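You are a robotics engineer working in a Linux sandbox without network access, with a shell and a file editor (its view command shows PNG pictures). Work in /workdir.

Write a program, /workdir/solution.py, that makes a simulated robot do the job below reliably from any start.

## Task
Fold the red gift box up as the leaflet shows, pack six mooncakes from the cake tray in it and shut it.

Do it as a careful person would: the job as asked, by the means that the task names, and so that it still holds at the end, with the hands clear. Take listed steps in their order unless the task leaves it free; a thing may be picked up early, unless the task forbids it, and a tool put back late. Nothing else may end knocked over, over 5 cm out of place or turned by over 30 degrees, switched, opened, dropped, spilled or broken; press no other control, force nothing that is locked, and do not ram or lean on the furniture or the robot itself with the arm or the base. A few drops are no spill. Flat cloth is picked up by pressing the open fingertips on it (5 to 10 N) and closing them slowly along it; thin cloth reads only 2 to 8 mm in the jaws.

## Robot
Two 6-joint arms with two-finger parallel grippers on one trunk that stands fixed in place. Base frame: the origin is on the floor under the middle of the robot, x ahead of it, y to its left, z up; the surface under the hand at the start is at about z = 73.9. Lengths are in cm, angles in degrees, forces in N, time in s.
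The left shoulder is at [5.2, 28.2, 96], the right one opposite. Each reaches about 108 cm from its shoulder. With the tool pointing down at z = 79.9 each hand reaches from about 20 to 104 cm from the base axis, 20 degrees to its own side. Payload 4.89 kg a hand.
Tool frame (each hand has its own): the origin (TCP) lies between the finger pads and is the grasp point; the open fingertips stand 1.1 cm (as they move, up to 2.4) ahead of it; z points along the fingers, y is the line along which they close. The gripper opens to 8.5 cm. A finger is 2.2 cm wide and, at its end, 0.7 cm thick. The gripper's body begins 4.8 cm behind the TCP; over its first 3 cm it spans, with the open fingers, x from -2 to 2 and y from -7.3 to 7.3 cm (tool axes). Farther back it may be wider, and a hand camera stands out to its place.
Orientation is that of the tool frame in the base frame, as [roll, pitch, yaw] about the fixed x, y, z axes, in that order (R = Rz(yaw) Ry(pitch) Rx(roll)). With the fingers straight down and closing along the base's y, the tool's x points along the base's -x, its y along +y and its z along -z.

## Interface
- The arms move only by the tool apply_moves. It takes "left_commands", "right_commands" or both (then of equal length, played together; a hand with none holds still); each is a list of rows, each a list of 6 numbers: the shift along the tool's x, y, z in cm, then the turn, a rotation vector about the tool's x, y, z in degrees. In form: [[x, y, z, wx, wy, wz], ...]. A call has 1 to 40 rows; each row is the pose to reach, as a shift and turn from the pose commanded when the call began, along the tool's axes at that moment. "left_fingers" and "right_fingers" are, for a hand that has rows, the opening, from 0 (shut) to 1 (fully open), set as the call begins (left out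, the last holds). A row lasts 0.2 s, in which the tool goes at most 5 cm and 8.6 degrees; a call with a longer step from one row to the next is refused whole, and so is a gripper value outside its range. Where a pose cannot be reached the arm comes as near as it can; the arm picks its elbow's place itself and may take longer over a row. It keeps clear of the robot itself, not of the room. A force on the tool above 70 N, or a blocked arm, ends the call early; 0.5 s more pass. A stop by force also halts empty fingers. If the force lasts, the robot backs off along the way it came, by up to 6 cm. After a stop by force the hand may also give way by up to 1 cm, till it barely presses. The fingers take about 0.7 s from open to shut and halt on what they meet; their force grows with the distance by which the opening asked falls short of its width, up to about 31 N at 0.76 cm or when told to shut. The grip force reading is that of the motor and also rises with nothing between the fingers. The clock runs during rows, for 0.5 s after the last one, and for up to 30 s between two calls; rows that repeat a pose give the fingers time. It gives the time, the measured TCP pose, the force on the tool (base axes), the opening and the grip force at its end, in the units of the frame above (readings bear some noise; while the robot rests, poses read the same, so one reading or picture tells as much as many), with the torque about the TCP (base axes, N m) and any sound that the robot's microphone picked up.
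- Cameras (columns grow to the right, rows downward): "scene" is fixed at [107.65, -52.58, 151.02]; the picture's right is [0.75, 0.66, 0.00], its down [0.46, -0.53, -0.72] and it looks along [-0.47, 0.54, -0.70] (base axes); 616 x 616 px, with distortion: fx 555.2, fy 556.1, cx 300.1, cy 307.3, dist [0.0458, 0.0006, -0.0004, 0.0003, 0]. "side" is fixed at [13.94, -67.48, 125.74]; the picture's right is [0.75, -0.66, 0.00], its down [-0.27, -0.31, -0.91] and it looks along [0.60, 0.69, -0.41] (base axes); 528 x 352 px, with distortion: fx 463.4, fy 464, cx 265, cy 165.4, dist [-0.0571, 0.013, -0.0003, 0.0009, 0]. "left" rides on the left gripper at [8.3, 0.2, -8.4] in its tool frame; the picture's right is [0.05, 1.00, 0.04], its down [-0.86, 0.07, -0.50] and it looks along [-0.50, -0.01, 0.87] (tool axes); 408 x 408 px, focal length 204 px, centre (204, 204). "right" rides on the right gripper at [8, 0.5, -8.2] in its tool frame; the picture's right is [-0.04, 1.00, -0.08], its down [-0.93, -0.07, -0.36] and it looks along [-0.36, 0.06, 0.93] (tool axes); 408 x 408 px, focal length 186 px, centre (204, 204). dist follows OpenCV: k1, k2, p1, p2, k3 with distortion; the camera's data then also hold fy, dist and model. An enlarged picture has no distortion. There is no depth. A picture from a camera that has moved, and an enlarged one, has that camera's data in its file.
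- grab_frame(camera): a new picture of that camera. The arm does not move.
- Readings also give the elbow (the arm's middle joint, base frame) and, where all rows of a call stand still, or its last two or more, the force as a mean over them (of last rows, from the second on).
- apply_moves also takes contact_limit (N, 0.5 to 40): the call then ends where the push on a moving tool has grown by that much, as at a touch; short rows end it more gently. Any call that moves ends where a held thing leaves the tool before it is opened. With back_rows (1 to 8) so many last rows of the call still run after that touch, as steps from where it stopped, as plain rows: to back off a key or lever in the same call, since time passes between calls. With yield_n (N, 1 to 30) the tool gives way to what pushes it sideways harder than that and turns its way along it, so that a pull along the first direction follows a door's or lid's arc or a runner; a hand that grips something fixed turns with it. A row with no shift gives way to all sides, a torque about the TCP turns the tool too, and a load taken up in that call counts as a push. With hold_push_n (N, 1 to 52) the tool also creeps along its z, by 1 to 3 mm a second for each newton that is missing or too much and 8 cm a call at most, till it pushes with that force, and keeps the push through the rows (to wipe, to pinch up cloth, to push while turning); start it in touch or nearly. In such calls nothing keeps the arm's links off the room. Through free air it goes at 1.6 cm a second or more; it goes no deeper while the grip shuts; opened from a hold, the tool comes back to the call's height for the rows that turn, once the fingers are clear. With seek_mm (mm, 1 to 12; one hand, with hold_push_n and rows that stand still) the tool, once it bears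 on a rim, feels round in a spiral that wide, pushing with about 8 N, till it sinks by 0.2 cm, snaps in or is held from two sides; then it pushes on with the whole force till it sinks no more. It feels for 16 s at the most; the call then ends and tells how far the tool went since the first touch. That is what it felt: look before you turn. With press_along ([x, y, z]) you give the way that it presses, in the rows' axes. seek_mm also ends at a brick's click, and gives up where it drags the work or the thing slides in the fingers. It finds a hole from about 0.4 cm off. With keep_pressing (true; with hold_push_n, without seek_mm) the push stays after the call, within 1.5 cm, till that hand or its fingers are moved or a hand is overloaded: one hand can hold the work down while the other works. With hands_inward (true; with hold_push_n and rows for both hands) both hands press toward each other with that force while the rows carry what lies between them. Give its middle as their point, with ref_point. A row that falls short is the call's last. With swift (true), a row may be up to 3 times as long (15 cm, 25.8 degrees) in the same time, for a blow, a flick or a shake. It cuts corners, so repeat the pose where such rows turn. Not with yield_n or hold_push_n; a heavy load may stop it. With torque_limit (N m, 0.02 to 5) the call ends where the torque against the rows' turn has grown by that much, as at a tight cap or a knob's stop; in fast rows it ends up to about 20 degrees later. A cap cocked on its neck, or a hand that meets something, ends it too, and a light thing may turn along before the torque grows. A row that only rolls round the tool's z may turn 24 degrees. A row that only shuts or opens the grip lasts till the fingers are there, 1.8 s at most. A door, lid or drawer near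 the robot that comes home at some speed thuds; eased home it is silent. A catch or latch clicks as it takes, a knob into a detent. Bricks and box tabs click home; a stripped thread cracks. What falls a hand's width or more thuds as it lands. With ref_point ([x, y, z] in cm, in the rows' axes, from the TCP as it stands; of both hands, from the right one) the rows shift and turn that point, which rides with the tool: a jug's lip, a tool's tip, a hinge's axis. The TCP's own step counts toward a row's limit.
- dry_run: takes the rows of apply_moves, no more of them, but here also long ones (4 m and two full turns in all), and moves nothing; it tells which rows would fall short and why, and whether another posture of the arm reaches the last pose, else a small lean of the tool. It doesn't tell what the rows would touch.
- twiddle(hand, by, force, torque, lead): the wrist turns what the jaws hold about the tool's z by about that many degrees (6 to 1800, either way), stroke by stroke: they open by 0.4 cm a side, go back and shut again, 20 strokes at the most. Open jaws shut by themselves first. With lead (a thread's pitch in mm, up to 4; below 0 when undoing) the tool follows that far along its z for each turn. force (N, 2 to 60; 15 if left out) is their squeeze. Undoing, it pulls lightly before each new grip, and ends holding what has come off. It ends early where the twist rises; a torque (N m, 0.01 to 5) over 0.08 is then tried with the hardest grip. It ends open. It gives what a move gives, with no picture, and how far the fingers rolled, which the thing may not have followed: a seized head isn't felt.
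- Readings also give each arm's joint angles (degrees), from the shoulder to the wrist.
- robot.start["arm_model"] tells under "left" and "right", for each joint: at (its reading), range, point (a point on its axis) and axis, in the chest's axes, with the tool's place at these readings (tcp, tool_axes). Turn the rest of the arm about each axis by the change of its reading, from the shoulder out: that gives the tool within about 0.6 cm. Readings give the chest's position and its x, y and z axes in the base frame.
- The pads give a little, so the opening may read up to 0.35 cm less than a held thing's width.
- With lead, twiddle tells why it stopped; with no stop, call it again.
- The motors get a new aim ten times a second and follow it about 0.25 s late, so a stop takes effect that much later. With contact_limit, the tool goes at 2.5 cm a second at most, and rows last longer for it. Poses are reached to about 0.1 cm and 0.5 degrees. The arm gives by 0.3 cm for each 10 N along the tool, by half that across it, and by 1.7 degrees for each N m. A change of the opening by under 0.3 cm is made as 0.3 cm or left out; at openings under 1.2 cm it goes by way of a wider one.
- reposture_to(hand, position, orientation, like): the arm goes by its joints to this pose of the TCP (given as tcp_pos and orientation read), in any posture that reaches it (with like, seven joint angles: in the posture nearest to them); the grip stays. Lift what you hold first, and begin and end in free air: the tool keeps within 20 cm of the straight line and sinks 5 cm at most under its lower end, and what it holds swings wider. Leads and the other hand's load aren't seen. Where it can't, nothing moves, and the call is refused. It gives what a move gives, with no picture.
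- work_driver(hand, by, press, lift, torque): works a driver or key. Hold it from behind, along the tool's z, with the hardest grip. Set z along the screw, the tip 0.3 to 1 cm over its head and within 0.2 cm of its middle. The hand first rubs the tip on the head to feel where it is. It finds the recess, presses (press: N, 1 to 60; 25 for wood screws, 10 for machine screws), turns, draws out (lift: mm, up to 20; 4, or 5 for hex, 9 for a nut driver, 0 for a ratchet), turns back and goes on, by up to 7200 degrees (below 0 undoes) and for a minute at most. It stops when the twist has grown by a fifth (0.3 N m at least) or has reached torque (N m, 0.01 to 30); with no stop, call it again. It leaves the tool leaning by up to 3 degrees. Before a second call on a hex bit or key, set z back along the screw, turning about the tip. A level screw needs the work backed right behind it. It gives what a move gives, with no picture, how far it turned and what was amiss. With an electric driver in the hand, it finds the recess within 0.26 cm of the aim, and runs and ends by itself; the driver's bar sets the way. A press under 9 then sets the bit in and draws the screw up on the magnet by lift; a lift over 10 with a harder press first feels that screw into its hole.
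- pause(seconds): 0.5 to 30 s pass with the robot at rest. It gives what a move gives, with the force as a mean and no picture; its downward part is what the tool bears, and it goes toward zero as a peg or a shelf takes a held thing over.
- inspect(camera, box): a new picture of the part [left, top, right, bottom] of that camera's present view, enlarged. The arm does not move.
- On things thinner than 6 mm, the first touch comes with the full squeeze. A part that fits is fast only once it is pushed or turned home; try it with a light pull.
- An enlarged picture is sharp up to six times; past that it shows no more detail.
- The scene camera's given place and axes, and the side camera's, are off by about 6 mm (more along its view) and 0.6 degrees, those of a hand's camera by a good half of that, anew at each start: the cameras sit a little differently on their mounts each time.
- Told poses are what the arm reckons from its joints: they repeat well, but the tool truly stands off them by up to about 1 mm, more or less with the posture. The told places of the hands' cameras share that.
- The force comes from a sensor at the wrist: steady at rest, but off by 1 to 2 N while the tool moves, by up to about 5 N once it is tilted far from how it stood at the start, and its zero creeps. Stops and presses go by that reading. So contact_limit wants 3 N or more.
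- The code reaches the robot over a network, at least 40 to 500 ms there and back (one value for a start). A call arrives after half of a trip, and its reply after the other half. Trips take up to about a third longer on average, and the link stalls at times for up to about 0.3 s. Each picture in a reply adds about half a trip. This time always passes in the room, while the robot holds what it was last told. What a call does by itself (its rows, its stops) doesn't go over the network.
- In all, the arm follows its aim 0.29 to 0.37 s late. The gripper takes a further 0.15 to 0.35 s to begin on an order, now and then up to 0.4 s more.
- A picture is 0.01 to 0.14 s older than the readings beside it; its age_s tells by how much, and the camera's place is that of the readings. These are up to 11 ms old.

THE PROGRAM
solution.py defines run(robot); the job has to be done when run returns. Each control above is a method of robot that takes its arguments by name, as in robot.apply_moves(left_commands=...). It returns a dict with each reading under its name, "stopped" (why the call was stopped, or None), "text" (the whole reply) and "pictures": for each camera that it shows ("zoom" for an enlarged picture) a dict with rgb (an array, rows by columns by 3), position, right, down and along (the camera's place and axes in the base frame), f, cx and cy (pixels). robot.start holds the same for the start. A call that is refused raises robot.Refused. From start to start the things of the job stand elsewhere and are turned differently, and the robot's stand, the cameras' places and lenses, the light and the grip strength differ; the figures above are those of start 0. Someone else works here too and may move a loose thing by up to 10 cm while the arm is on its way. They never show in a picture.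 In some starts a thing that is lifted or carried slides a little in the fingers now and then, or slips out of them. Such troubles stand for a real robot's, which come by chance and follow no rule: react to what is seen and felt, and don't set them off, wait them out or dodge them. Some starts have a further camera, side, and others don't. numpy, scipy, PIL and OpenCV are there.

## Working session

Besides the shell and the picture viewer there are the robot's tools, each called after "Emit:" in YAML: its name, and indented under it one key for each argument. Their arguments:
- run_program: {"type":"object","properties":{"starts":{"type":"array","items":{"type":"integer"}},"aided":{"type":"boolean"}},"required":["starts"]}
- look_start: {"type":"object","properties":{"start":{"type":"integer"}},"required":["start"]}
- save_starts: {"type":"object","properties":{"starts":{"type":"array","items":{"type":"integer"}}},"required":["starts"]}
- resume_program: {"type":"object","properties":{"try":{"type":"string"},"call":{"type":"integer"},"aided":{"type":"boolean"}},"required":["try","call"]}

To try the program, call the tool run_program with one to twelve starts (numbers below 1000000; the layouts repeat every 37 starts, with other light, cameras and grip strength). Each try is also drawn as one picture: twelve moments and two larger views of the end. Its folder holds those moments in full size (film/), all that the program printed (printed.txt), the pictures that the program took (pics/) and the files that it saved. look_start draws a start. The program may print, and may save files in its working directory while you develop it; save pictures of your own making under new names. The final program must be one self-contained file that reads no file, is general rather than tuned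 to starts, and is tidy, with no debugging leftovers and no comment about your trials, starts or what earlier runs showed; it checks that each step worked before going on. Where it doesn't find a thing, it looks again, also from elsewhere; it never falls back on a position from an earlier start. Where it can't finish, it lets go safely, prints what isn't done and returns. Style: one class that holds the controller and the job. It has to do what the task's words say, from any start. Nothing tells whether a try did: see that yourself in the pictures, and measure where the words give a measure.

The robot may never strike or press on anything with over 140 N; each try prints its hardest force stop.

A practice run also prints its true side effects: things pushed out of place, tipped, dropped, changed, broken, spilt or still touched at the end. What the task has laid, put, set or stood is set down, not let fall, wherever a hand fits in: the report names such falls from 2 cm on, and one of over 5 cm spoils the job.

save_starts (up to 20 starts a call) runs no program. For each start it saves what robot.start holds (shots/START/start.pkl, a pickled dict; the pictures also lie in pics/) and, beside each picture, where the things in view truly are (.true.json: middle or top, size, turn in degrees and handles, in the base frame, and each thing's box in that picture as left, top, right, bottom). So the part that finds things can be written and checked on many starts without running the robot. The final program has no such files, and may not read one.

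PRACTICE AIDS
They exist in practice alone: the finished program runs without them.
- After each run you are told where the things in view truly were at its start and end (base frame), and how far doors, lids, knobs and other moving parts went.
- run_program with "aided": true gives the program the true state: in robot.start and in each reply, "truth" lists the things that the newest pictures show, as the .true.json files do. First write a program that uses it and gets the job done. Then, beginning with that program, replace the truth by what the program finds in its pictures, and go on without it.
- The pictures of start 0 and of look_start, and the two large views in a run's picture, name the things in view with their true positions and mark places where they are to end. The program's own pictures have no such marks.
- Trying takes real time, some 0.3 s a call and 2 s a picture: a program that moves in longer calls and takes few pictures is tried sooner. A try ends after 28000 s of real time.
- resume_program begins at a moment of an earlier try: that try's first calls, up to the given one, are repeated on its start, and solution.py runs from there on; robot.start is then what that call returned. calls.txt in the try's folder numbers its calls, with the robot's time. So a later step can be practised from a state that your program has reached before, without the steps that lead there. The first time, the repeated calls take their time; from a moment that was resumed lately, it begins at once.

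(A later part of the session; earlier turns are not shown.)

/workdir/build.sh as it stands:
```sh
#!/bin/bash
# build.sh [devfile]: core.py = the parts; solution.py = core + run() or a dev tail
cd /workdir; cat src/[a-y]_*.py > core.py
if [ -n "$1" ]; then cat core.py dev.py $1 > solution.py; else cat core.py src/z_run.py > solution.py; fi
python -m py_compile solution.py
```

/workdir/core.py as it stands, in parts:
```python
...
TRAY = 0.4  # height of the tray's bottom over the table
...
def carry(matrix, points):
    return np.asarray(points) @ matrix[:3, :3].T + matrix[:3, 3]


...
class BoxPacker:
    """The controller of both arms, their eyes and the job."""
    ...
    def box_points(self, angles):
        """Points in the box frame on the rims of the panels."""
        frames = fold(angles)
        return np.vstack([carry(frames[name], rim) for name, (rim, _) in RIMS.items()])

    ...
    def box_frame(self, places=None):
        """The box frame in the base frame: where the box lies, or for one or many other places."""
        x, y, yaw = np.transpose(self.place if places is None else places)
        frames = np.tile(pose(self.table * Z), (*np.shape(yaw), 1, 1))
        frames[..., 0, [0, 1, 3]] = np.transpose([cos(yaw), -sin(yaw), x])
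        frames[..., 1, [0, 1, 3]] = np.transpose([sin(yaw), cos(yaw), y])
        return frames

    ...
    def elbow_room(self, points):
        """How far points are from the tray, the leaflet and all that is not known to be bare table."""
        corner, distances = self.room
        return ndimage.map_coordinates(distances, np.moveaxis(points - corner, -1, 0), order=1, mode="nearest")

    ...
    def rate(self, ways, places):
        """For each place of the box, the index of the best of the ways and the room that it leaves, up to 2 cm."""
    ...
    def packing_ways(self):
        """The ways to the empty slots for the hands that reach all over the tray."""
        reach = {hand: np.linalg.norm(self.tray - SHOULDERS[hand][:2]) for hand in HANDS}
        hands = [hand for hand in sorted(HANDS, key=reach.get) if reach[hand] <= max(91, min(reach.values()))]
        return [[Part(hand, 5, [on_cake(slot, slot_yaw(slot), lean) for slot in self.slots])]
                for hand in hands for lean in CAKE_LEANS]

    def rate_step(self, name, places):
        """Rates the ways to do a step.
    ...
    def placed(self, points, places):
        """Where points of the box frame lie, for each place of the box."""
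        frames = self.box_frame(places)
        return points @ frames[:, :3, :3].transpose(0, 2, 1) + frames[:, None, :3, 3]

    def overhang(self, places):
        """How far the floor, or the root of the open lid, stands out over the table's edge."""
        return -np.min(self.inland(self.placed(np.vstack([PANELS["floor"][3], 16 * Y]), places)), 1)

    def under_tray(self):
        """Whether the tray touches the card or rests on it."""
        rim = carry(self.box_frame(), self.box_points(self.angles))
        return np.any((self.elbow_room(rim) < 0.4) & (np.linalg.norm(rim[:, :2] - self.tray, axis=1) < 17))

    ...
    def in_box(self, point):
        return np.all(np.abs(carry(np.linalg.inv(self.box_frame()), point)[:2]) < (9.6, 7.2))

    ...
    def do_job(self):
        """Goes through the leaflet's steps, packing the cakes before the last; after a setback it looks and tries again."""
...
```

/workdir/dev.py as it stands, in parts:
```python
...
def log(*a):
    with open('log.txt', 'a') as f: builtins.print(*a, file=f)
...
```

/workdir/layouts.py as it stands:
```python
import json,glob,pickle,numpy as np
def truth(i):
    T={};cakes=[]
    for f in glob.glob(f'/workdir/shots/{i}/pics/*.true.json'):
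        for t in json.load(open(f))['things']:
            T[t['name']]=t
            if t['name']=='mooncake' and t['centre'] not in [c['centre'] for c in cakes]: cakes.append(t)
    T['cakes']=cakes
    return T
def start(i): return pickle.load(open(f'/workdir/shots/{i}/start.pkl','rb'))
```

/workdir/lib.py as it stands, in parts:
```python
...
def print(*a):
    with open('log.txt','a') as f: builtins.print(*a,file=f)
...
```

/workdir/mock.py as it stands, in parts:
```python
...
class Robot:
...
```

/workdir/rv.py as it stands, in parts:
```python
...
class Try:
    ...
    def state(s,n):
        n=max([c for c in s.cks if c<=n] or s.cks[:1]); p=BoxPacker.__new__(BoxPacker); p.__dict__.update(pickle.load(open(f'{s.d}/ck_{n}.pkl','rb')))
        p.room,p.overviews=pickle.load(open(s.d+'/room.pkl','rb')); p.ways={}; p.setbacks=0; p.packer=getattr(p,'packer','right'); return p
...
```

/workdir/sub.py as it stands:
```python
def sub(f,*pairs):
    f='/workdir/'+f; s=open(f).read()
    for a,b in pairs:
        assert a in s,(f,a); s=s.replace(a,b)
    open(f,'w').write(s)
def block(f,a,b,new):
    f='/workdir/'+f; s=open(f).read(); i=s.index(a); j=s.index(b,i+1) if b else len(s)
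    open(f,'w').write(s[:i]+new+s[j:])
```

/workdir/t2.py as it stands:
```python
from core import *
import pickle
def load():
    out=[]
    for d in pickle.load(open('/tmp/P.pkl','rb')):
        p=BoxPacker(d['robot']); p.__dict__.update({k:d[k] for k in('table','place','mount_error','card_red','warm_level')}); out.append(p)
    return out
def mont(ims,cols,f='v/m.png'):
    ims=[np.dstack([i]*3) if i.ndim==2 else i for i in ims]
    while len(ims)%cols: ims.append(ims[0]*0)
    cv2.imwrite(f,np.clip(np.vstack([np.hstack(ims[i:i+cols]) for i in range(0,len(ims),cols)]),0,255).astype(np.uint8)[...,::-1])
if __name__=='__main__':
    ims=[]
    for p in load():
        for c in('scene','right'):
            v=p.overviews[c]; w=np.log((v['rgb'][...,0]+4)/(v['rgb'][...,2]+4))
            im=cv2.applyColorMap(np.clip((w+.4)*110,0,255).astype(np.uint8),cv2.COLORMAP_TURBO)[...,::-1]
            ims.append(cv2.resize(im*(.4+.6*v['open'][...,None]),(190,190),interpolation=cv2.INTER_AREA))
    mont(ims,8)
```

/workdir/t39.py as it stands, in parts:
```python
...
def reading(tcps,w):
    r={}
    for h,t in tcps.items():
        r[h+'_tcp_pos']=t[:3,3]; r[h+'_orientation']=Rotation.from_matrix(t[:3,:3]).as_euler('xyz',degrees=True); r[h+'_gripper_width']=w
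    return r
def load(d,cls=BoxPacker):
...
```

```bash
cd /workdir && sed -n '/def slide/,/^    def [a-z_]*(self/p' src/f_fold.py | head -40; cat > t53.py <<'E'
from rv import *
import time
T=Try('078_start3002'); print(T.cks); p=T.state(256); self=p
print(p.place,p.under_tray(),p.overhang([p.place]),p.rate_step('lid',[p.place]),p.rate(p.ways['lid'],[p.place]),p.rate(p.packing_ways(),[p.place]))
handles = self.handles()
turns = np.arange(-120, 121, 10)
places = self.place + np.array(list(itertools.product(np.arange(-21, 22, 1.5), np.arange(-30, 31, 2), turns)))
places = places[(self.overhang(places) < 3) & (np.abs(places[:, 2] - 10) < 75)]; print(len(places))
rim = self.box_points(self.angles)[::3]
er=self.elbow_room(carry(self.box_frame(), rim)); print('room now',np.sort(er)[:8])
leeway = np.minimum(er - 0.4, 1)
for share in np.linspace(1, 0.1, 10):
    between = self.place + share * (places - self.place)
    clear = np.all(self.elbow_room(self.placed(rim, between)) > (1 if share == 1 else leeway), 1)
    places = places[clear & (self.overhang(between) < 5)]
    if share in (1,) or share<0.15:
        good=places[self.rate_step('lid',places)[1]>0.3]; print(share,len(places),len(good),good.min(0) if len(good) else '',good.max(0) if len(good) else '')
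print([(w[0].hand[0],self.rate([w],[self.place])[1][0].round(1)) for w in handles])
usable = [way for way in handles if self.rate([way], [self.place])[1][0] > 0]
ch,room=self.rate(usable,places); print((room>0).sum(), self.rate_step('lid',places[room>0])[1].max())
E
python t53.py
```

```text
    def slide(self, place, handle):
        """Slides the box along the table toward a place; a tray that would go along is pinned down lightly."""
        stops = [self.tray_stop(handle)] if self.under_tray() else []
        self.take_up([handle, *stops])
        for stop in stops:
            if self.work({stop.hand: [pose(-1 * Z) @ stop.poses[0]]}, step=0.15, touch=3):
                raise RuntimeError("the finger found no tray")
            self.move({stop.hand: [pose(-0.16 * Z) @ self.aim[stop.hand]]})
        hand, opening, _ = handle
        tcp = self.hold(handle)
        shift = place - self.place
        if opening:
            tcp = pose(0.15 * Z) @ tcp
        else:
            tcp = pose(-1.1 * len(stops) * Z) @ tcp
            shift[:2] *= 1.25 if stops else 1.15  # pressed card lags behind the fingers
        self.work({hand: [tcp]}, step=0.4)
        count = int(np.linalg.norm(shift * [1, 1, 0.3])) + 2
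        self.move({hand: list(self.box_frame(np.linspace(self.place, self.place + shift, count)) @ tcp)}, dwell=1)
        self.place = place
        self.move(jaws={hand: opening}, dwell=2)
        self.withdraw()
        self.look()
        if stops:
            self.chart_table(self.look_round(26))

    def hook_edge(self, name, hand, depth):
[16, 45, 61, 77, 93, 122, 138, 153, 180, 209, 225, 241, 257, 262, 279, 284, 301, 306]
[81.31 17.59 43.58] False [-3.51] (array([0]), array([-9.])) (array([0]), array([-9.])) (array([2]), array([-4.06]))
8776
room now [5.4  5.4  5.65 5.65 5.69 5.69 5.7  5.74]
1.0 3611 0  
0.1 3593 0  
[('l', np.float64(2.0)), ('r', np.float64(2.0)), ('l', np.float64(2.0)), ('r', np.float64(-9.0)), ('l', np.float64(2.0)), ('r', np.float64(2.0)), ('l', np.float64(2.0)), ('r', np.float64(-9.0)), ('l', np.float64(2.0)), ('r', np.float64(0.1)), ('l', np.float64(2.0)), ('r', np.float64(-9.0))]
3593 0.16884146813013956
```

```bash
cd /workdir && nproc; cat > mc.py <<'E'
# Monte Carlo of the planning with real charts: the box drifts, the chart is shifted a little
import os; os.environ['OMP_NUM_THREADS']=os.environ['OPENBLAS_NUM_THREADS']='1'
from rv import *
import multiprocessing as mp, traceback
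cv2.setNumThreads(1)
exec(open('mock.py').read().split('for i,q in')[0].split('from t2 import load')[1])
def one(a):
    run,seed=a; rng=np.random.default_rng([seed,int(run.split('start')[1])]); d='/workdir/runs/'+run
    cks=sorted(int(f.split('ck_')[1][:-4]) for f in glob.glob(d+'/ck_*')); S=[pickle.load(open(f'{d}/ck_{n}.pkl','rb')) for n in cks]
    p=BoxPacker.__new__(BoxPacker); p.__dict__.update(dict(axis=None,tried=[],slipped=False,packer='right',clicks=0)|S[0]); p.ways={}; p.setbacks=0
    (c,dist),p.overviews=pickle.load(open(d+'/room.pkl','rb')); p.room=(c+[*rng.normal(0,.5,2),0],dist); p.table_edge=p.table_edge+[0,0,rng.normal(0,.3)]
    p.robot=Robot(p.reading); p.robot.table=p.table
    tc=max((s['cakes'] for s in S),key=len); tc=[np.array(c) for c in tc]
    if len(tc)==5: tc.append(np.append(6*next(s for s in S if len(s['cakes'])==5)['tray']-np.sum(tc,0)[:2],TRAY))
    if len(tc)<6: return None
    p.spot_cakes=lambda v,m,r,f=TRAY:[c for c in tc if np.linalg.norm(c[:2]-m[:2])<r]; p.measure_cakes=lambda v,c,resize=False:c
    def look(*a,**k):
        if len(p.slots)==6: p.place=p.place+rng.normal(0,[.2,.2,.8])
    p.survey=lambda:None; p.looks_red=lambda *a:False; p.look=look; p.snap=lambda *a,**k:None; p.chart_table=lambda v:None
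    lay,slide,lg,choose=p.lay_cake,p.slide,p.let_go,p.choose; notes=[]; n=[0]; worst=[(9,'')]
    def lay2(slot,yaw,lean):
        j=np.argmin([np.linalg.norm(c[:2]-p.aim[p.packer][:2,3]) for c in tc]); tc[j]=carry(p.box_frame(),slot)-p.table*Z; return lay(slot,yaw,lean)
    def slide2(place,handle):
        n[0]+=1; I=np.linalg.inv(p.box_frame()); inside=[p.in_box(c) for c in tc]
        if any(inside): notes.append('slid packed')
        if p.under_tray(): p.place=place+rng.normal(0,[1,1,3])
        else: slide(place,handle); p.place=p.place+rng.normal(0,[.2,.2,.5] if handle.opening else [.7,.7,3])
        for j in np.flatnonzero(inside): tc[j]=carry(p.box_frame()@I,tc[j])
    def lg2(): notes.append(traceback.format_exc().strip().split('\n')[-1][14:][-28:]); lg()
    def ch2(st):
        name,parts=choose(st); worst.append((round(float(p.rate_step(name,[p.place])[1][0]),1),name)); return name,parts
    p.lay_cake,p.slide,p.let_go,p.choose=lay2,slide2,lg2,ch2
    try: p.do_job(); ok=True
    except RuntimeError as e: ok=False
    return run,seed,ok,n[0],min(worst),sorted(set(notes))
if __name__=='__main__':
    runs={}
    for d in sorted(glob.glob('runs/0[4-7]*/room.pkl')):
        r=d.split('/')[1]; L=open(f'runs/{r}/log.txt').read()
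        if 'calib' in L and '== lay' in L or 'calib' in L and '   grip' in L: runs[int(r.split('start')[1])%37]=r
    print(len(runs),'layouts; missing',[k for k in range(37) if k not in runs])
    jobs=[(r,s) for k,r in sorted(runs.items()) for s in range(int(sys.argv[1])) if len(sys.argv)<3 or str(k) in sys.argv[2:]]
    with mp.Pool() as P: R=[r for r in P.map(one,jobs,1) if r]
    print(len(R),'tries',sum(r[2] for r in R),'ok; slides',np.bincount([r[3] for r in R]))
    for r in R:
        if not r[2] or r[5] or r[4][0]<-0.3 or r[3]>5: print(int(r[0].split('start')[1])%37,*r[1:])
E
./build.sh; time python mc.py 3 2>&1 | tail -40
```

```text
2
13 2 False 0 (0.2, 'near side') [' holding hand feels no table']
20 0 False 0 (1.8, 'near side') [' holding hand feels no table']
20 1 False 1 (1.1, 'near side') [' holding hand feels no table']
20 2 False 0 (1.8, 'near side') [' holding hand feels no table']
21 0 False 1 (1.8, 'near side') [' holding hand feels no table']
21 1 False 1 (0.5, 'near side') [' holding hand feels no table']
21 2 False 1 (0.5, 'near side') [' holding hand feels no table']
22 0 False 0 (1.2, 'far side') [' holding hand feels no table']
22 1 False 0 (1.2, 'far side') [' holding hand feels no table']
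22 2 False 0 (1.2, 'far side') [' holding hand feels no table']
23 0 False 0 (0.7, 'near side') [' holding hand feels no table']
23 1 False 0 (0.9, 'near side') [' holding hand feels no table']
23 2 False 0 (1.1, 'near side') [' holding hand feels no table']
24 0 False 6 (9, '') [' holding hand feels no table']
24 1 False 6 (9, '') [' holding hand feels no table']
24 2 False 6 (9, '') [' holding hand feels no table']
25 0 False 6 (9, '') [' holding hand feels no table']
25 1 False 5 (0.1, 'far side') [' holding hand feels no table']
25 2 False 6 (9, '') [' holding hand feels no table']
26 0 False 0 (0.3, 'near side') [' holding hand feels no table']
26 1 False 0 (0.1, 'near side') [' holding hand feels no table']
26 2 False 1 (0.1, 'near side') [' holding hand feels no table']
27 0 False 1 (1.1, 'near side') [' holding hand feels no table']
27 1 False 2 (0.6, 'near side') [' holding hand feels no table']
27 2 False 0 (0.8, 'near side') [' holding hand feels no table']
28 0 False 0 (0.8, 'near side') [' holding hand feels no table']
28 1 False 0 (1.2, 'near side') [' holding hand feels no table']
28 2 False 0 (1.6, 'near side') [' holding hand feels no table']
29 0 False 0 (0.9, 'far side') [' holding hand feels no table']
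29 1 False 0 (0.6, 'far side') [' holding hand feels no table']
29 2 False 0 (0.7, 'far side') [' holding hand feels no table']
30 0 False 6 (9, '') [' holding hand feels no table']
30 1 False 6 (9, '') [' holding hand feels no table']
30 2 False 6 (9, '') [' holding hand feels no table']
31 0 False 2 (0.1, 'far side') [' holding hand feels no table']
31 1 False 2 (0.1, 'far side') [' holding hand feels no table']
31 2 False 2 (0.4, 'far side') [' holding hand feels no table']
32 0 False 6 (9, '') [' holding hand feels no table']
32 1 False 6 (9, '') [' holding hand feels no table']
32 2 False 6 (9, '') [' holding hand feels no table']
real	0m34.771s
user	1m5.989s
sys	0m0.295s
```

```bash
cd /workdir && python - <<'E'
from sub import *
sub('mc.py',("p.robot=Robot(p.reading);","p.robot=Robot({k:v for k,v in p.reading.items() if 'mean' not in k});"))
E
cp final_v5.py solution.py; time timeout 570 python mc.py 3 2>&1 | cut -c1-140 | head -30
```

```text
24 layouts; missing [0, 1, 12, 14, 15, 16, 17, 18, 19, 33, 34, 35, 36]
72 tries 71 ok; slides [ 0 25 25 11  5  6]
29 1 False 1 (0.0, 'front wall') ['the hands have no free way']
real	2m37.301s
user	5m3.593s
sys	0m4.967s
```

```bash
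cd /workdir && python - <<'E'
from sub import *
block('mc.py',"    tc=max((s['cakes']","    p.spot_cakes=","""    tc=[np.array([*c['centre'][:2],TRAY]) for c in truth(int(run.split('start')[1])%37)['cakes']]
""")
sub('mc.py',("import multiprocessing as mp, traceback","import multiprocessing as mp, traceback\nfrom layouts import truth"),
("""        if 'calib' in L and '== lay' in L or 'calib' in L and '   grip' in L: runs[int(r.split('start')[1])%37]=r
    print(len(runs),'layouts; missing',[k for k in range(37) if k not in runs])
    jobs=[(r,s) for k,r in sorted(runs.items()) for s in range(int(sys.argv[1])) if len(sys.argv)<3 or str(k) in sys.argv[2:]]
""","""        if 'calib' in L: runs.setdefault(int(r.split('start')[1])%37,[]).append(r)
    print(len(runs),'layouts; missing',[k for k in range(37) if k not in runs])
    jobs=[(r[-1-s%len(r)],s) for k,r in sorted(runs.items()) for s in range(int(sys.argv[1])) if len(sys.argv)<3 or str(k) in sys.argv[2:]]
"""),("print(int(r[0].split('start')[1])%37,*r[1:])","print(int(r[0].split('start')[1])%37,*r)"),
("0[4-7]*/room.pkl","0[4-9]*/room.pkl"))
E
python mc.py 12 5 29 | cut -c1-140; sed -n '/def take_up/,/def slide/p' src/f_fold.py; sed -n '/def survey/,/def list_ways/p' src/e_plan.py
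```

```text
24 layouts; missing [0, 1, 12, 14, 15, 16, 17, 18, 19, 33, 34, 35, 36]
24 tries 11 ok; slides [0 0 2 4 7 7 4]
5 068_start2003 4 False 3 (0.2, 'inner wall') ['s no room to work on the lid']
29 051_start66 0 False 6 (0.3, 'lid') [' further cake is to be found']
29 050_start29 1 False 5 (0.1, 'lid') [' further cake is to be found']
29 051_start66 2 False 6 (0.2, 'near back ear') [' further cake is to be found']
29 050_start29 3 False 5 (0.3, 'lid') [' further cake is to be found']
29 051_start66 4 False 5 (0.0, 'far wing') [' further cake is to be found']
29 050_start29 5 False 4 (0.3, 'far front ear') [' further cake is to be found']
29 051_start66 6 False 6 (0.2, 'far front ear') [' further cake is to be found']
29 050_start29 7 False 5 (0.3, 'lid') [' further cake is to be found']
29 051_start66 8 False 5 (0.4, 'lid') [' further cake is to be found']
29 050_start29 9 False 5 (0.0, 'far wing') [' further cake is to be found']
29 051_start66 10 False 4 (0.2, 'far wing') [' further cake is to be found']
29 050_start29 11 False 6 (0.0, 'inner wall') [' further cake is to be found']
    def take_up(self, parts):
        """Brings the hands over their first poses, sees that the box is still there and lowers them."""
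        planned = self.place
        above = {part.hand: self.lifted(self.box_frame() @ part.poses[0]) for part in parts}
        self.travel(above, {part.hand: part.opening for part in parts})
        self.look()
        if np.linalg.norm((self.place - planned) * [1, 1, 0.3]) > 1.2:
            raise RuntimeError("the box has been moved")
        if any(gap(self.aim[hand], above[hand])[0] > 1 for hand in above):
            self.travel(above)
        lowest = {hand: [pose(Z * (poses[0][2, 3] < 3)) @ poses[0]] for hand, _, poses in parts}
        if not self.work(lowest, touch=10, dwell=2):
            raise RuntimeError("a hand met something on its way down")

    def hold(self, part):
        """Shuts open jaws on the wall between them, or presses shut ones on the card; gives the hand's pose."""
        tcp = part.poses[:2][-1] if part.opening else pose(-1.1 * Z) @ part.poses[0]
        unloaded = self.force(part.hand)
        self.work({part.hand: [tcp]}, {part.hand: 0}, step=0.5, dwell=3)
        if part.opening and self.width(part.hand) < 0.02:
            raise RuntimeError("the jaws found no wall to hold")
        if not part.opening and (self.force(part.hand) - unloaded)[2] < 6:
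            raise RuntimeError("the holding hand feels no table")
        return tcp

    def tray_stop(self, handle):
        """The right hand's part in pinning the tray down, in the widest gap between its cakes."""
        self.find_cakes()
        cakes, self.cakes = np.array(self.cakes) + self.table * Z, []
        spots = self.level_grid(self.tray, 4, 0.25, TRAY).reshape(-1, 3)
        spots = spots[np.sort(cdist(spots, cakes))[:, :4].max(1) < 6.2]
        if len(cakes) < 4 or len(spots) == 0:
            raise RuntimeError("the tray has no place for a finger")
        spot = spots[cdist(spots, cakes).min(1).argmax()]
        tops = np.vstack([cake + COMPASS * self.cake_size[0] / 2 + self.cake_size[1] * Z for cake in cakes])
        stops = [Part("right", 0, [np.linalg.inv(self.box_frame()) @ fingertip(spot + 0.25 * Z, attitude(yaw, (-lean, 0)))])
                 for lean in (0, 12) for yaw in range(-45, 91, 15)]
        return max(stops, key=lambda stop: min(self.clearance([stop], self.box_frame(), tops, charted=False)[0],
                                               self.clearance([handle, stop], self.box_frame(), charted=False).min()))

    def slide(self, place, handle):
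    def survey(self):
        """Finds the box, the table's height, the errors of the cameras' mounts and what stands about.

        The box may be moved between two views, so each has to agree, unless it is found twice in one place.
        """
        earlier = np.inf
        for _ in range(4):
            views = list(self.overviews.values())
            self.place = self.search_box(views)
            self.learn_colours(views, self.place)
            self.place = self.fit_box(views, self.place, calibrate=True)[0]
            self.feel_table()
            views = self.look_round(13)
            self.overviews = {view["camera"]: view for view in views}
            self.learn_colours(views, self.place)
            place, _, errors, counts = self.fit_box(views, self.place, calibrate=True)
            agreeing, in_sight = counts.sum(0) if np.linalg.norm(place - earlier) < 0.5 else counts.T
            if len(counts) == len(views) and np.all(agreeing >= 0.7 * in_sight - 10):
                self.place, self.mount_error = place, errors
                return self.chart_table(views)
            earlier = place
        raise RuntimeError("the flat box is not to be found")

    def look_round(self, lowest):
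        """Views of the table from three poses of each hand and from afar."""
        views = []
        for yaw, height in ((0, lowest), (55, 26), (-55, 26)):
            self.travel({hand: self.lookout(hand, self.beside_box(hand), yaw, height) for hand in HANDS})
            views += [self.snap(hand) for hand in HANDS]
        views.append(self.snap("scene"))
        self.travel({})
        return [*views, self.snap("scene")]

    def feel_table(self):
        """Takes the table's height from a touch on the box's floor."""
        above = self.box_frame() @ fingertip(2.5 * Z, attitude(-self.place[2]))
        hand = max(HANDS, key=lambda hand: self.posture(hand, above, 0)[2][0])
        aside = self.lookout(OTHER[hand], self.beside_box(OTHER[hand], 12, 30))
        self.travel({hand: above, OTHER[hand]: aside}, dict.fromkeys(HANDS, 0))
        if self.move({hand: [pose(-5 * Z) @ above]}, step=0.25, touch=4):
            raise RuntimeError("there is no table under the box")
        self.move({hand: [pose(-0.3 * Z) @ self.aim[hand]]}, dwell=2)
        self.table = carry(self.measured(hand), finger_length(0) * Z)[2] - CARD
        self.withdraw()

    # ---------------------------------------------------------------- choosing how and where to work

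    def holds(self, worker, spots, standing):
        """Ways for the other hand to press the card down, clear of the worker and of the standing panels."""
        hand = OTHER[worker.hand]
        own, others = self.hand_spheres(hand, 0), self.hand_spheres(worker.hand, worker.opening)
        walls = self.box_points(standing)
        walls = np.insert(walls[walls[:, 2] > 1], 3, 0, 1)
        things = np.vstack([walls, *(np.c_[carry(tcp, others[:, :3]), others[:, 3]] for tcp in worker.poses)])
        for back, aside in ((0, 15), (0, 35), (15, 30), (0, 45), (25, 30), (15, 45), (34, 34), (25, 45), (42, 15)):
            options = [pressing(spot, -OUTWARD[hand] * yaw, (-back, OUTWARD[hand] * aside))
                       for yaw in sorted(range(-105, 136, 15), key=abs) for spot in spots]
            rooms = [min(np.min(cdist(centres, things[:, :3]) - things[:, 3] - own[:, 3:]),
                         np.min((centres[:, 2] - own[:, 3])[own[:, 3] > 1]) - 0.7, 1.2)
                     for centres in (carry(tcp, own[:, :3]) for tcp in options)]
            if max(rooms) > 0.4:
                yield worker, Part(hand, 0, [options[np.argmax(rooms)]])

    def list_ways(self, name):
```

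```bash
cd /workdir && md5sum solution.py final_v5.py && diff -rq src src_v5; wc -l src/*.py && cat src/e_plan.py
```

```text
f5ce806f8b7587137a43f9ed3585fe39  solution.py
f5ce806f8b7587137a43f9ed3585fe39  final_v5.py
  277 src/a_head.py
  201 src/b_arms.py
  231 src/c_eyes.py
  137 src/d_room.py
  198 src/e_plan.py
  191 src/f_fold.py
  257 src/g_pack.py
    4 src/z_run.py
 1496 total

    def survey(self):
        """Finds the box, the table's height, the errors of the cameras' mounts and what stands about.

        The box may be moved between two views, so each has to agree, unless it is found twice in one place.
        """
        earlier = np.inf
        for _ in range(4):
            views = list(self.overviews.values())
            self.place = self.search_box(views)
            self.learn_colours(views, self.place)
            self.place = self.fit_box(views, self.place, calibrate=True)[0]
            self.feel_table()
            views = self.look_round(13)
            self.overviews = {view["camera"]: view for view in views}
            self.learn_colours(views, self.place)
            place, _, errors, counts = self.fit_box(views, self.place, calibrate=True)
            agreeing, in_sight = counts.sum(0) if np.linalg.norm(place - earlier) < 0.5 else counts.T
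            if len(counts) == len(views) and np.all(agreeing >= 0.7 * in_sight - 10):
                self.place, self.mount_error = place, errors
                return self.chart_table(views)
            earlier = place
        raise RuntimeError("the flat box is not to be found")

    def look_round(self, lowest):
        """Views of the table from three poses of each hand and from afar."""
        views = []
        for yaw, height in ((0, lowest), (55, 26), (-55, 26)):
            self.travel({hand: self.lookout(hand, self.beside_box(hand), yaw, height) for hand in HANDS})
            views += [self.snap(hand) for hand in HANDS]
        views.append(self.snap("scene"))
        self.travel({})
        return [*views, self.snap("scene")]

    def feel_table(self):
        """Takes the table's height from a touch on the box's floor."""
        above = self.box_frame() @ fingertip(2.5 * Z, attitude(-self.place[2]))
        hand = max(HANDS, key=lambda hand: self.posture(hand, above, 0)[2][0])
        aside = self.lookout(OTHER[hand], self.beside_box(OTHER[hand], 12, 30))
        self.travel({hand: above, OTHER[hand]: aside}, dict.fromkeys(HANDS, 0))
        if self.move({hand: [pose(-5 * Z) @ above]}, step=0.25, touch=4):
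            raise RuntimeError("there is no table under the box")
        self.move({hand: [pose(-0.3 * Z) @ self.aim[hand]]}, dwell=2)
        self.table = carry(self.measured(hand), finger_length(0) * Z)[2] - CARD
        self.withdraw()

    # ---------------------------------------------------------------- choosing how and where to work

    def holds(self, worker, spots, standing):
        """Ways for the other hand to press the card down, clear of the worker and of the standing panels."""
        hand = OTHER[worker.hand]
        own, others = self.hand_spheres(hand, 0), self.hand_spheres(worker.hand, worker.opening)
        walls = self.box_points(standing)
        walls = np.insert(walls[walls[:, 2] > 1], 3, 0, 1)
        things = np.vstack([walls, *(np.c_[carry(tcp, others[:, :3]), others[:, 3]] for tcp in worker.poses)])
        for back, aside in ((0, 15), (0, 35), (15, 30), (0, 45), (25, 30), (15, 45), (34, 34), (25, 45), (42, 15)):
            options = [pressing(spot, -OUTWARD[hand] * yaw, (-back, OUTWARD[hand] * aside))
                       for yaw in sorted(range(-105, 136, 15), key=abs) for spot in spots]
            rooms = [min(np.min(cdist(centres, things[:, :3]) - things[:, 3] - own[:, 3:]),
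                         np.min((centres[:, 2] - own[:, 3])[own[:, 3] > 1]) - 0.7, 1.2)
                     for centres in (carry(tcp, own[:, :3]) for tcp in options)]
            if max(rooms) > 0.4:
                yield worker, Part(hand, 0, [options[np.argmax(rooms)]])

    def list_ways(self, name):
        """The ways to do a step, the most favoured first, each as the working and the helping hand's part."""
        _, hinge, way, _ = PANELS[name]
        stage = next(index for index, stage in enumerate(STAGES) if name in stage)
        standing = dict.fromkeys(PANELS, 0) | {crease: angle for past in STAGES[:stage + 1] for crease, angle in past.items()}
        standing |= dict.fromkeys(("front wall", "wall top"), standing["inner wall"])
        if name == "lid":
            return [(Part("left", 0, [under_lid(15, 23), under_lid(60), on_lid(0), on_lid(50), on_lid(62), on_lid(77)]),
                     Part("right", 0, [poking("right", -9, 3.8)] * 4 + [tucking(62, 90), tucking(77, 0)]))]
        if name == "back wall":
            worker = Part("left", 5, [on_flap(0) @ pose(-4 * Z), on_flap(30), on_flap(60), on_flap(95)])
            return [(worker, Part("right", 3, [on_front(lean)])) for lean in (-13, -22)]
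        if name == "inner wall":
            sagging, upright = on_side(1, 3, 20)
            points = (-19, 5.5, 35), (-7.2, 8.5, 35), (-4.7, 0.6, 0)
            return [(Part("right", 4.2, [*(rolling(y, z, lean, tilt, -2.1) for y, z, tilt in points), clamping()]),
                     Part("left", 3.4, [sagging, upright, upright, on_ridge(WALL)])) for lean in (0, -15, -24)]
        if name.endswith("ear"):
            hand = "left" if way[1] > 0 else "right"
            return [(Part(hand, 0, [at_ear(name, *point, way[1] * lean) for point in ((-5.6, 2.6), (0.5, -2.6))]),
                     Part(OTHER[hand], 3.4, on_side(np.sign(hinge[0]), -3 * way[1], -way[1] * away)))
                    for lean, away in ((10, 22), (30, 15), (0, 38))]
        if name == "front wall":
            poses, spots = [hooking(name, FRONT + 0.6, 0), hooking(name, 0, 9)], [(0, 2), (0, 5), (0, 12)]
        else:
            depth = WALL if name.endswith("side") else BRIM
            poses = [hooking(name, depth + 0.6, 0), overbending(name, depth, 90), overbending(name, depth, 170)]
            spots = [(hinge - way * back)[:2] for back in ((9.2, 11.5, 7) if name == "flap" else (13.3, 15.6, 11.5, 10))]
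        hands = HANDS[::-1] if name == "front wall" else HANDS
        return [hold for hand in hands for hold in self.holds(Part(hand, 0, poses), spots, standing)]

    def rate(self, ways, places):
        """For each place of the box, the index of the best of the ways and the room that it leaves, up to 2 cm."""
        frames = self.box_frame(places)
        choice, best = np.zeros(len(places), int), np.full(len(places), -9.0)
        for index, parts in enumerate(ways):
            open_ = np.flatnonzero(best < 0.7)
            if len(open_) == 0:
                break
            room = np.minimum(2, self.clearance(parts, frames[open_]).min(1))
            for part in parts:
                tip = carry(part.poses[0], finger_length(0) * Z)
                inland = self.inland(frames[open_] @ np.append(tip, 1))
                if tip[2] < 1:  # a pressing tip needs the table under it; a hooking one must not meet the table's edge
                    room = np.minimum(room, inland - 1.5 if tip[2] > 0.1 else np.abs(inland + 1.7) - 1.7)
            better = room > best[open_] + 0.1
            choice[open_[better]], best[open_[better]] = index, room[better]
        return choice, best

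    def packing_ways(self):
        """The ways to the empty slots for the hands that reach all over the tray."""
        reach = {hand: np.linalg.norm(self.tray - SHOULDERS[hand][:2]) for hand in HANDS}
        hands = [hand for hand in sorted(HANDS, key=reach.get) if reach[hand] <= max(91, min(reach.values()))]
        return [[Part(hand, 5, [on_cake(slot, slot_yaw(slot), lean) for slot in self.slots])]
                for hand in hands for lean in CAKE_LEANS]

    def rate_step(self, name, places):
        """Rates the ways to do a step.

        The raised lid needs the whole floor on the table, and it is shut where the cakes can be packed too.
        """
        if name not in self.ways:
            self.ways[name] = self.list_ways(name)
        choice, room = self.rate(self.ways[name], places)
        if name in ("back wall", "lid"):
            room = np.minimum(room, -self.overhang(places) - (0 if name == "lid" else 0.5))
        if name == "lid" and self.slots:
            room = np.minimum(room, self.rate(self.packing_ways(), places)[1])
        return choice, room

    def placed(self, points, places):
        """Where points of the box frame lie, for each place of the box."""
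        frames = self.box_frame(places)
        return points @ frames[:, :3, :3].transpose(0, 2, 1) + frames[:, None, :3, 3]

    def overhang(self, places):
        """How far the floor, or the root of the open lid, stands out over the table's edge."""
        return -np.min(self.inland(self.placed(np.vstack([PANELS["floor"][3], 16 * Y]), places)), 1)

    def under_tray(self):
        """Whether the tray touches the card or rests on it."""
        rim = carry(self.box_frame(), self.box_points(self.angles))
        return np.any((self.elbow_room(rim) < 0.4) & (np.linalg.norm(rim[:, :2] - self.tray, axis=1) < 17))

    def handles(self):
        """The ways for one hand to take the box along: by a wall if one stands, else by pressing on the floor."""
        sides = [sx for end, sx in (("near", -1), ("far", 1)) if self.angles[end + " side"] > 70]
        hands = ["left"] if self.under_tray() else HANDS
        if sides:
            return [[Part(hand, 2.8, on_side(sx, 0.1 * OUTWARD[hand], lean * OUTWARD[hand], 3.2))]
                    for lean in (0, 25, 40) for sx in sides for hand in hands]
        return [[Part(hand, 0, [pressing((0, y), 0, (-back, aside * OUTWARD[hand]))])]
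                for y, back, aside in ((2, 0, 0), (2, 20, 0), (8, 20, 20)) for hand in hands]

    def better_place(self, stages):
        """A place within one slide from which most of the coming steps can be done, and the way to slide there."""
        handles = self.handles()
        turns = np.arange(-120, 121, 10) if handles[0][0].opening else [0]
        places = self.place + np.array(list(itertools.product(np.arange(-21, 22, 1.5), np.arange(-30, 31, 2), turns)))
        places = places[(self.overhang(places) < 3) & (np.abs(places[:, 2] - 10) < 75)]
        rim = self.box_points(self.angles)[::3]
        leeway = np.minimum(self.elbow_room(carry(self.box_frame(), rim)) - 0.4, 1)
        for share in np.linspace(1, 0.1, 10):
            between = self.place + share * (places - self.place)
            clear = np.all(self.elbow_room(self.placed(rim, between)) > (1 if share == 1 else leeway), 1)
            places = places[clear & (self.overhang(between) < 5)]
        usable = [way for way in handles if self.rate([way], [self.place])[1][0] > 0]
        choice, room = self.rate(usable, places)
        effort = np.linalg.norm((places - self.place) * [1, 1, 0.3], axis=1) / 25 + np.maximum(self.overhang(places) + 0.5, 0) / 2
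        merit = np.where(room > 0, -effort, -np.inf)
        alive = np.flatnonzero(room > 0)
        for stage in stages:
            if len(alive):
                rooms = np.array([self.rate_step(name, places[alive])[1] for name in stage])
                merit[alive] += np.sum((rooms > 0.3) * (5 + np.minimum(rooms, 0.8)), 0)
                alive = alive[rooms.min(0) > 0.3]
        if not np.any(merit > 0):
            return None
        return places[merit.argmax()], usable[choice[merit.argmax()]][0]

    def choose(self, stages):
        """The next step and the way to do it; the box is slid first if none can be done where it lies."""
        for slides in itertools.count():
            ratings = {name: self.rate_step(name, [self.place]) for name in stages[0]}
            name = max(ratings, key=lambda name: min(ratings[name][1][0], 0))
            (index,), (room,) = ratings[name]
            safe = self.overhang([self.place])[0] < 4 and not self.under_tray()
            move = self.better_place(stages) if slides < (6 if room < 0 else 0 if safe else 3) else None
            if move:
                self.slide(*move)
            elif room > -1:
                return name, self.ways[name][index]
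            else:
                raise RuntimeError("there is no room to work on the " + name)
```

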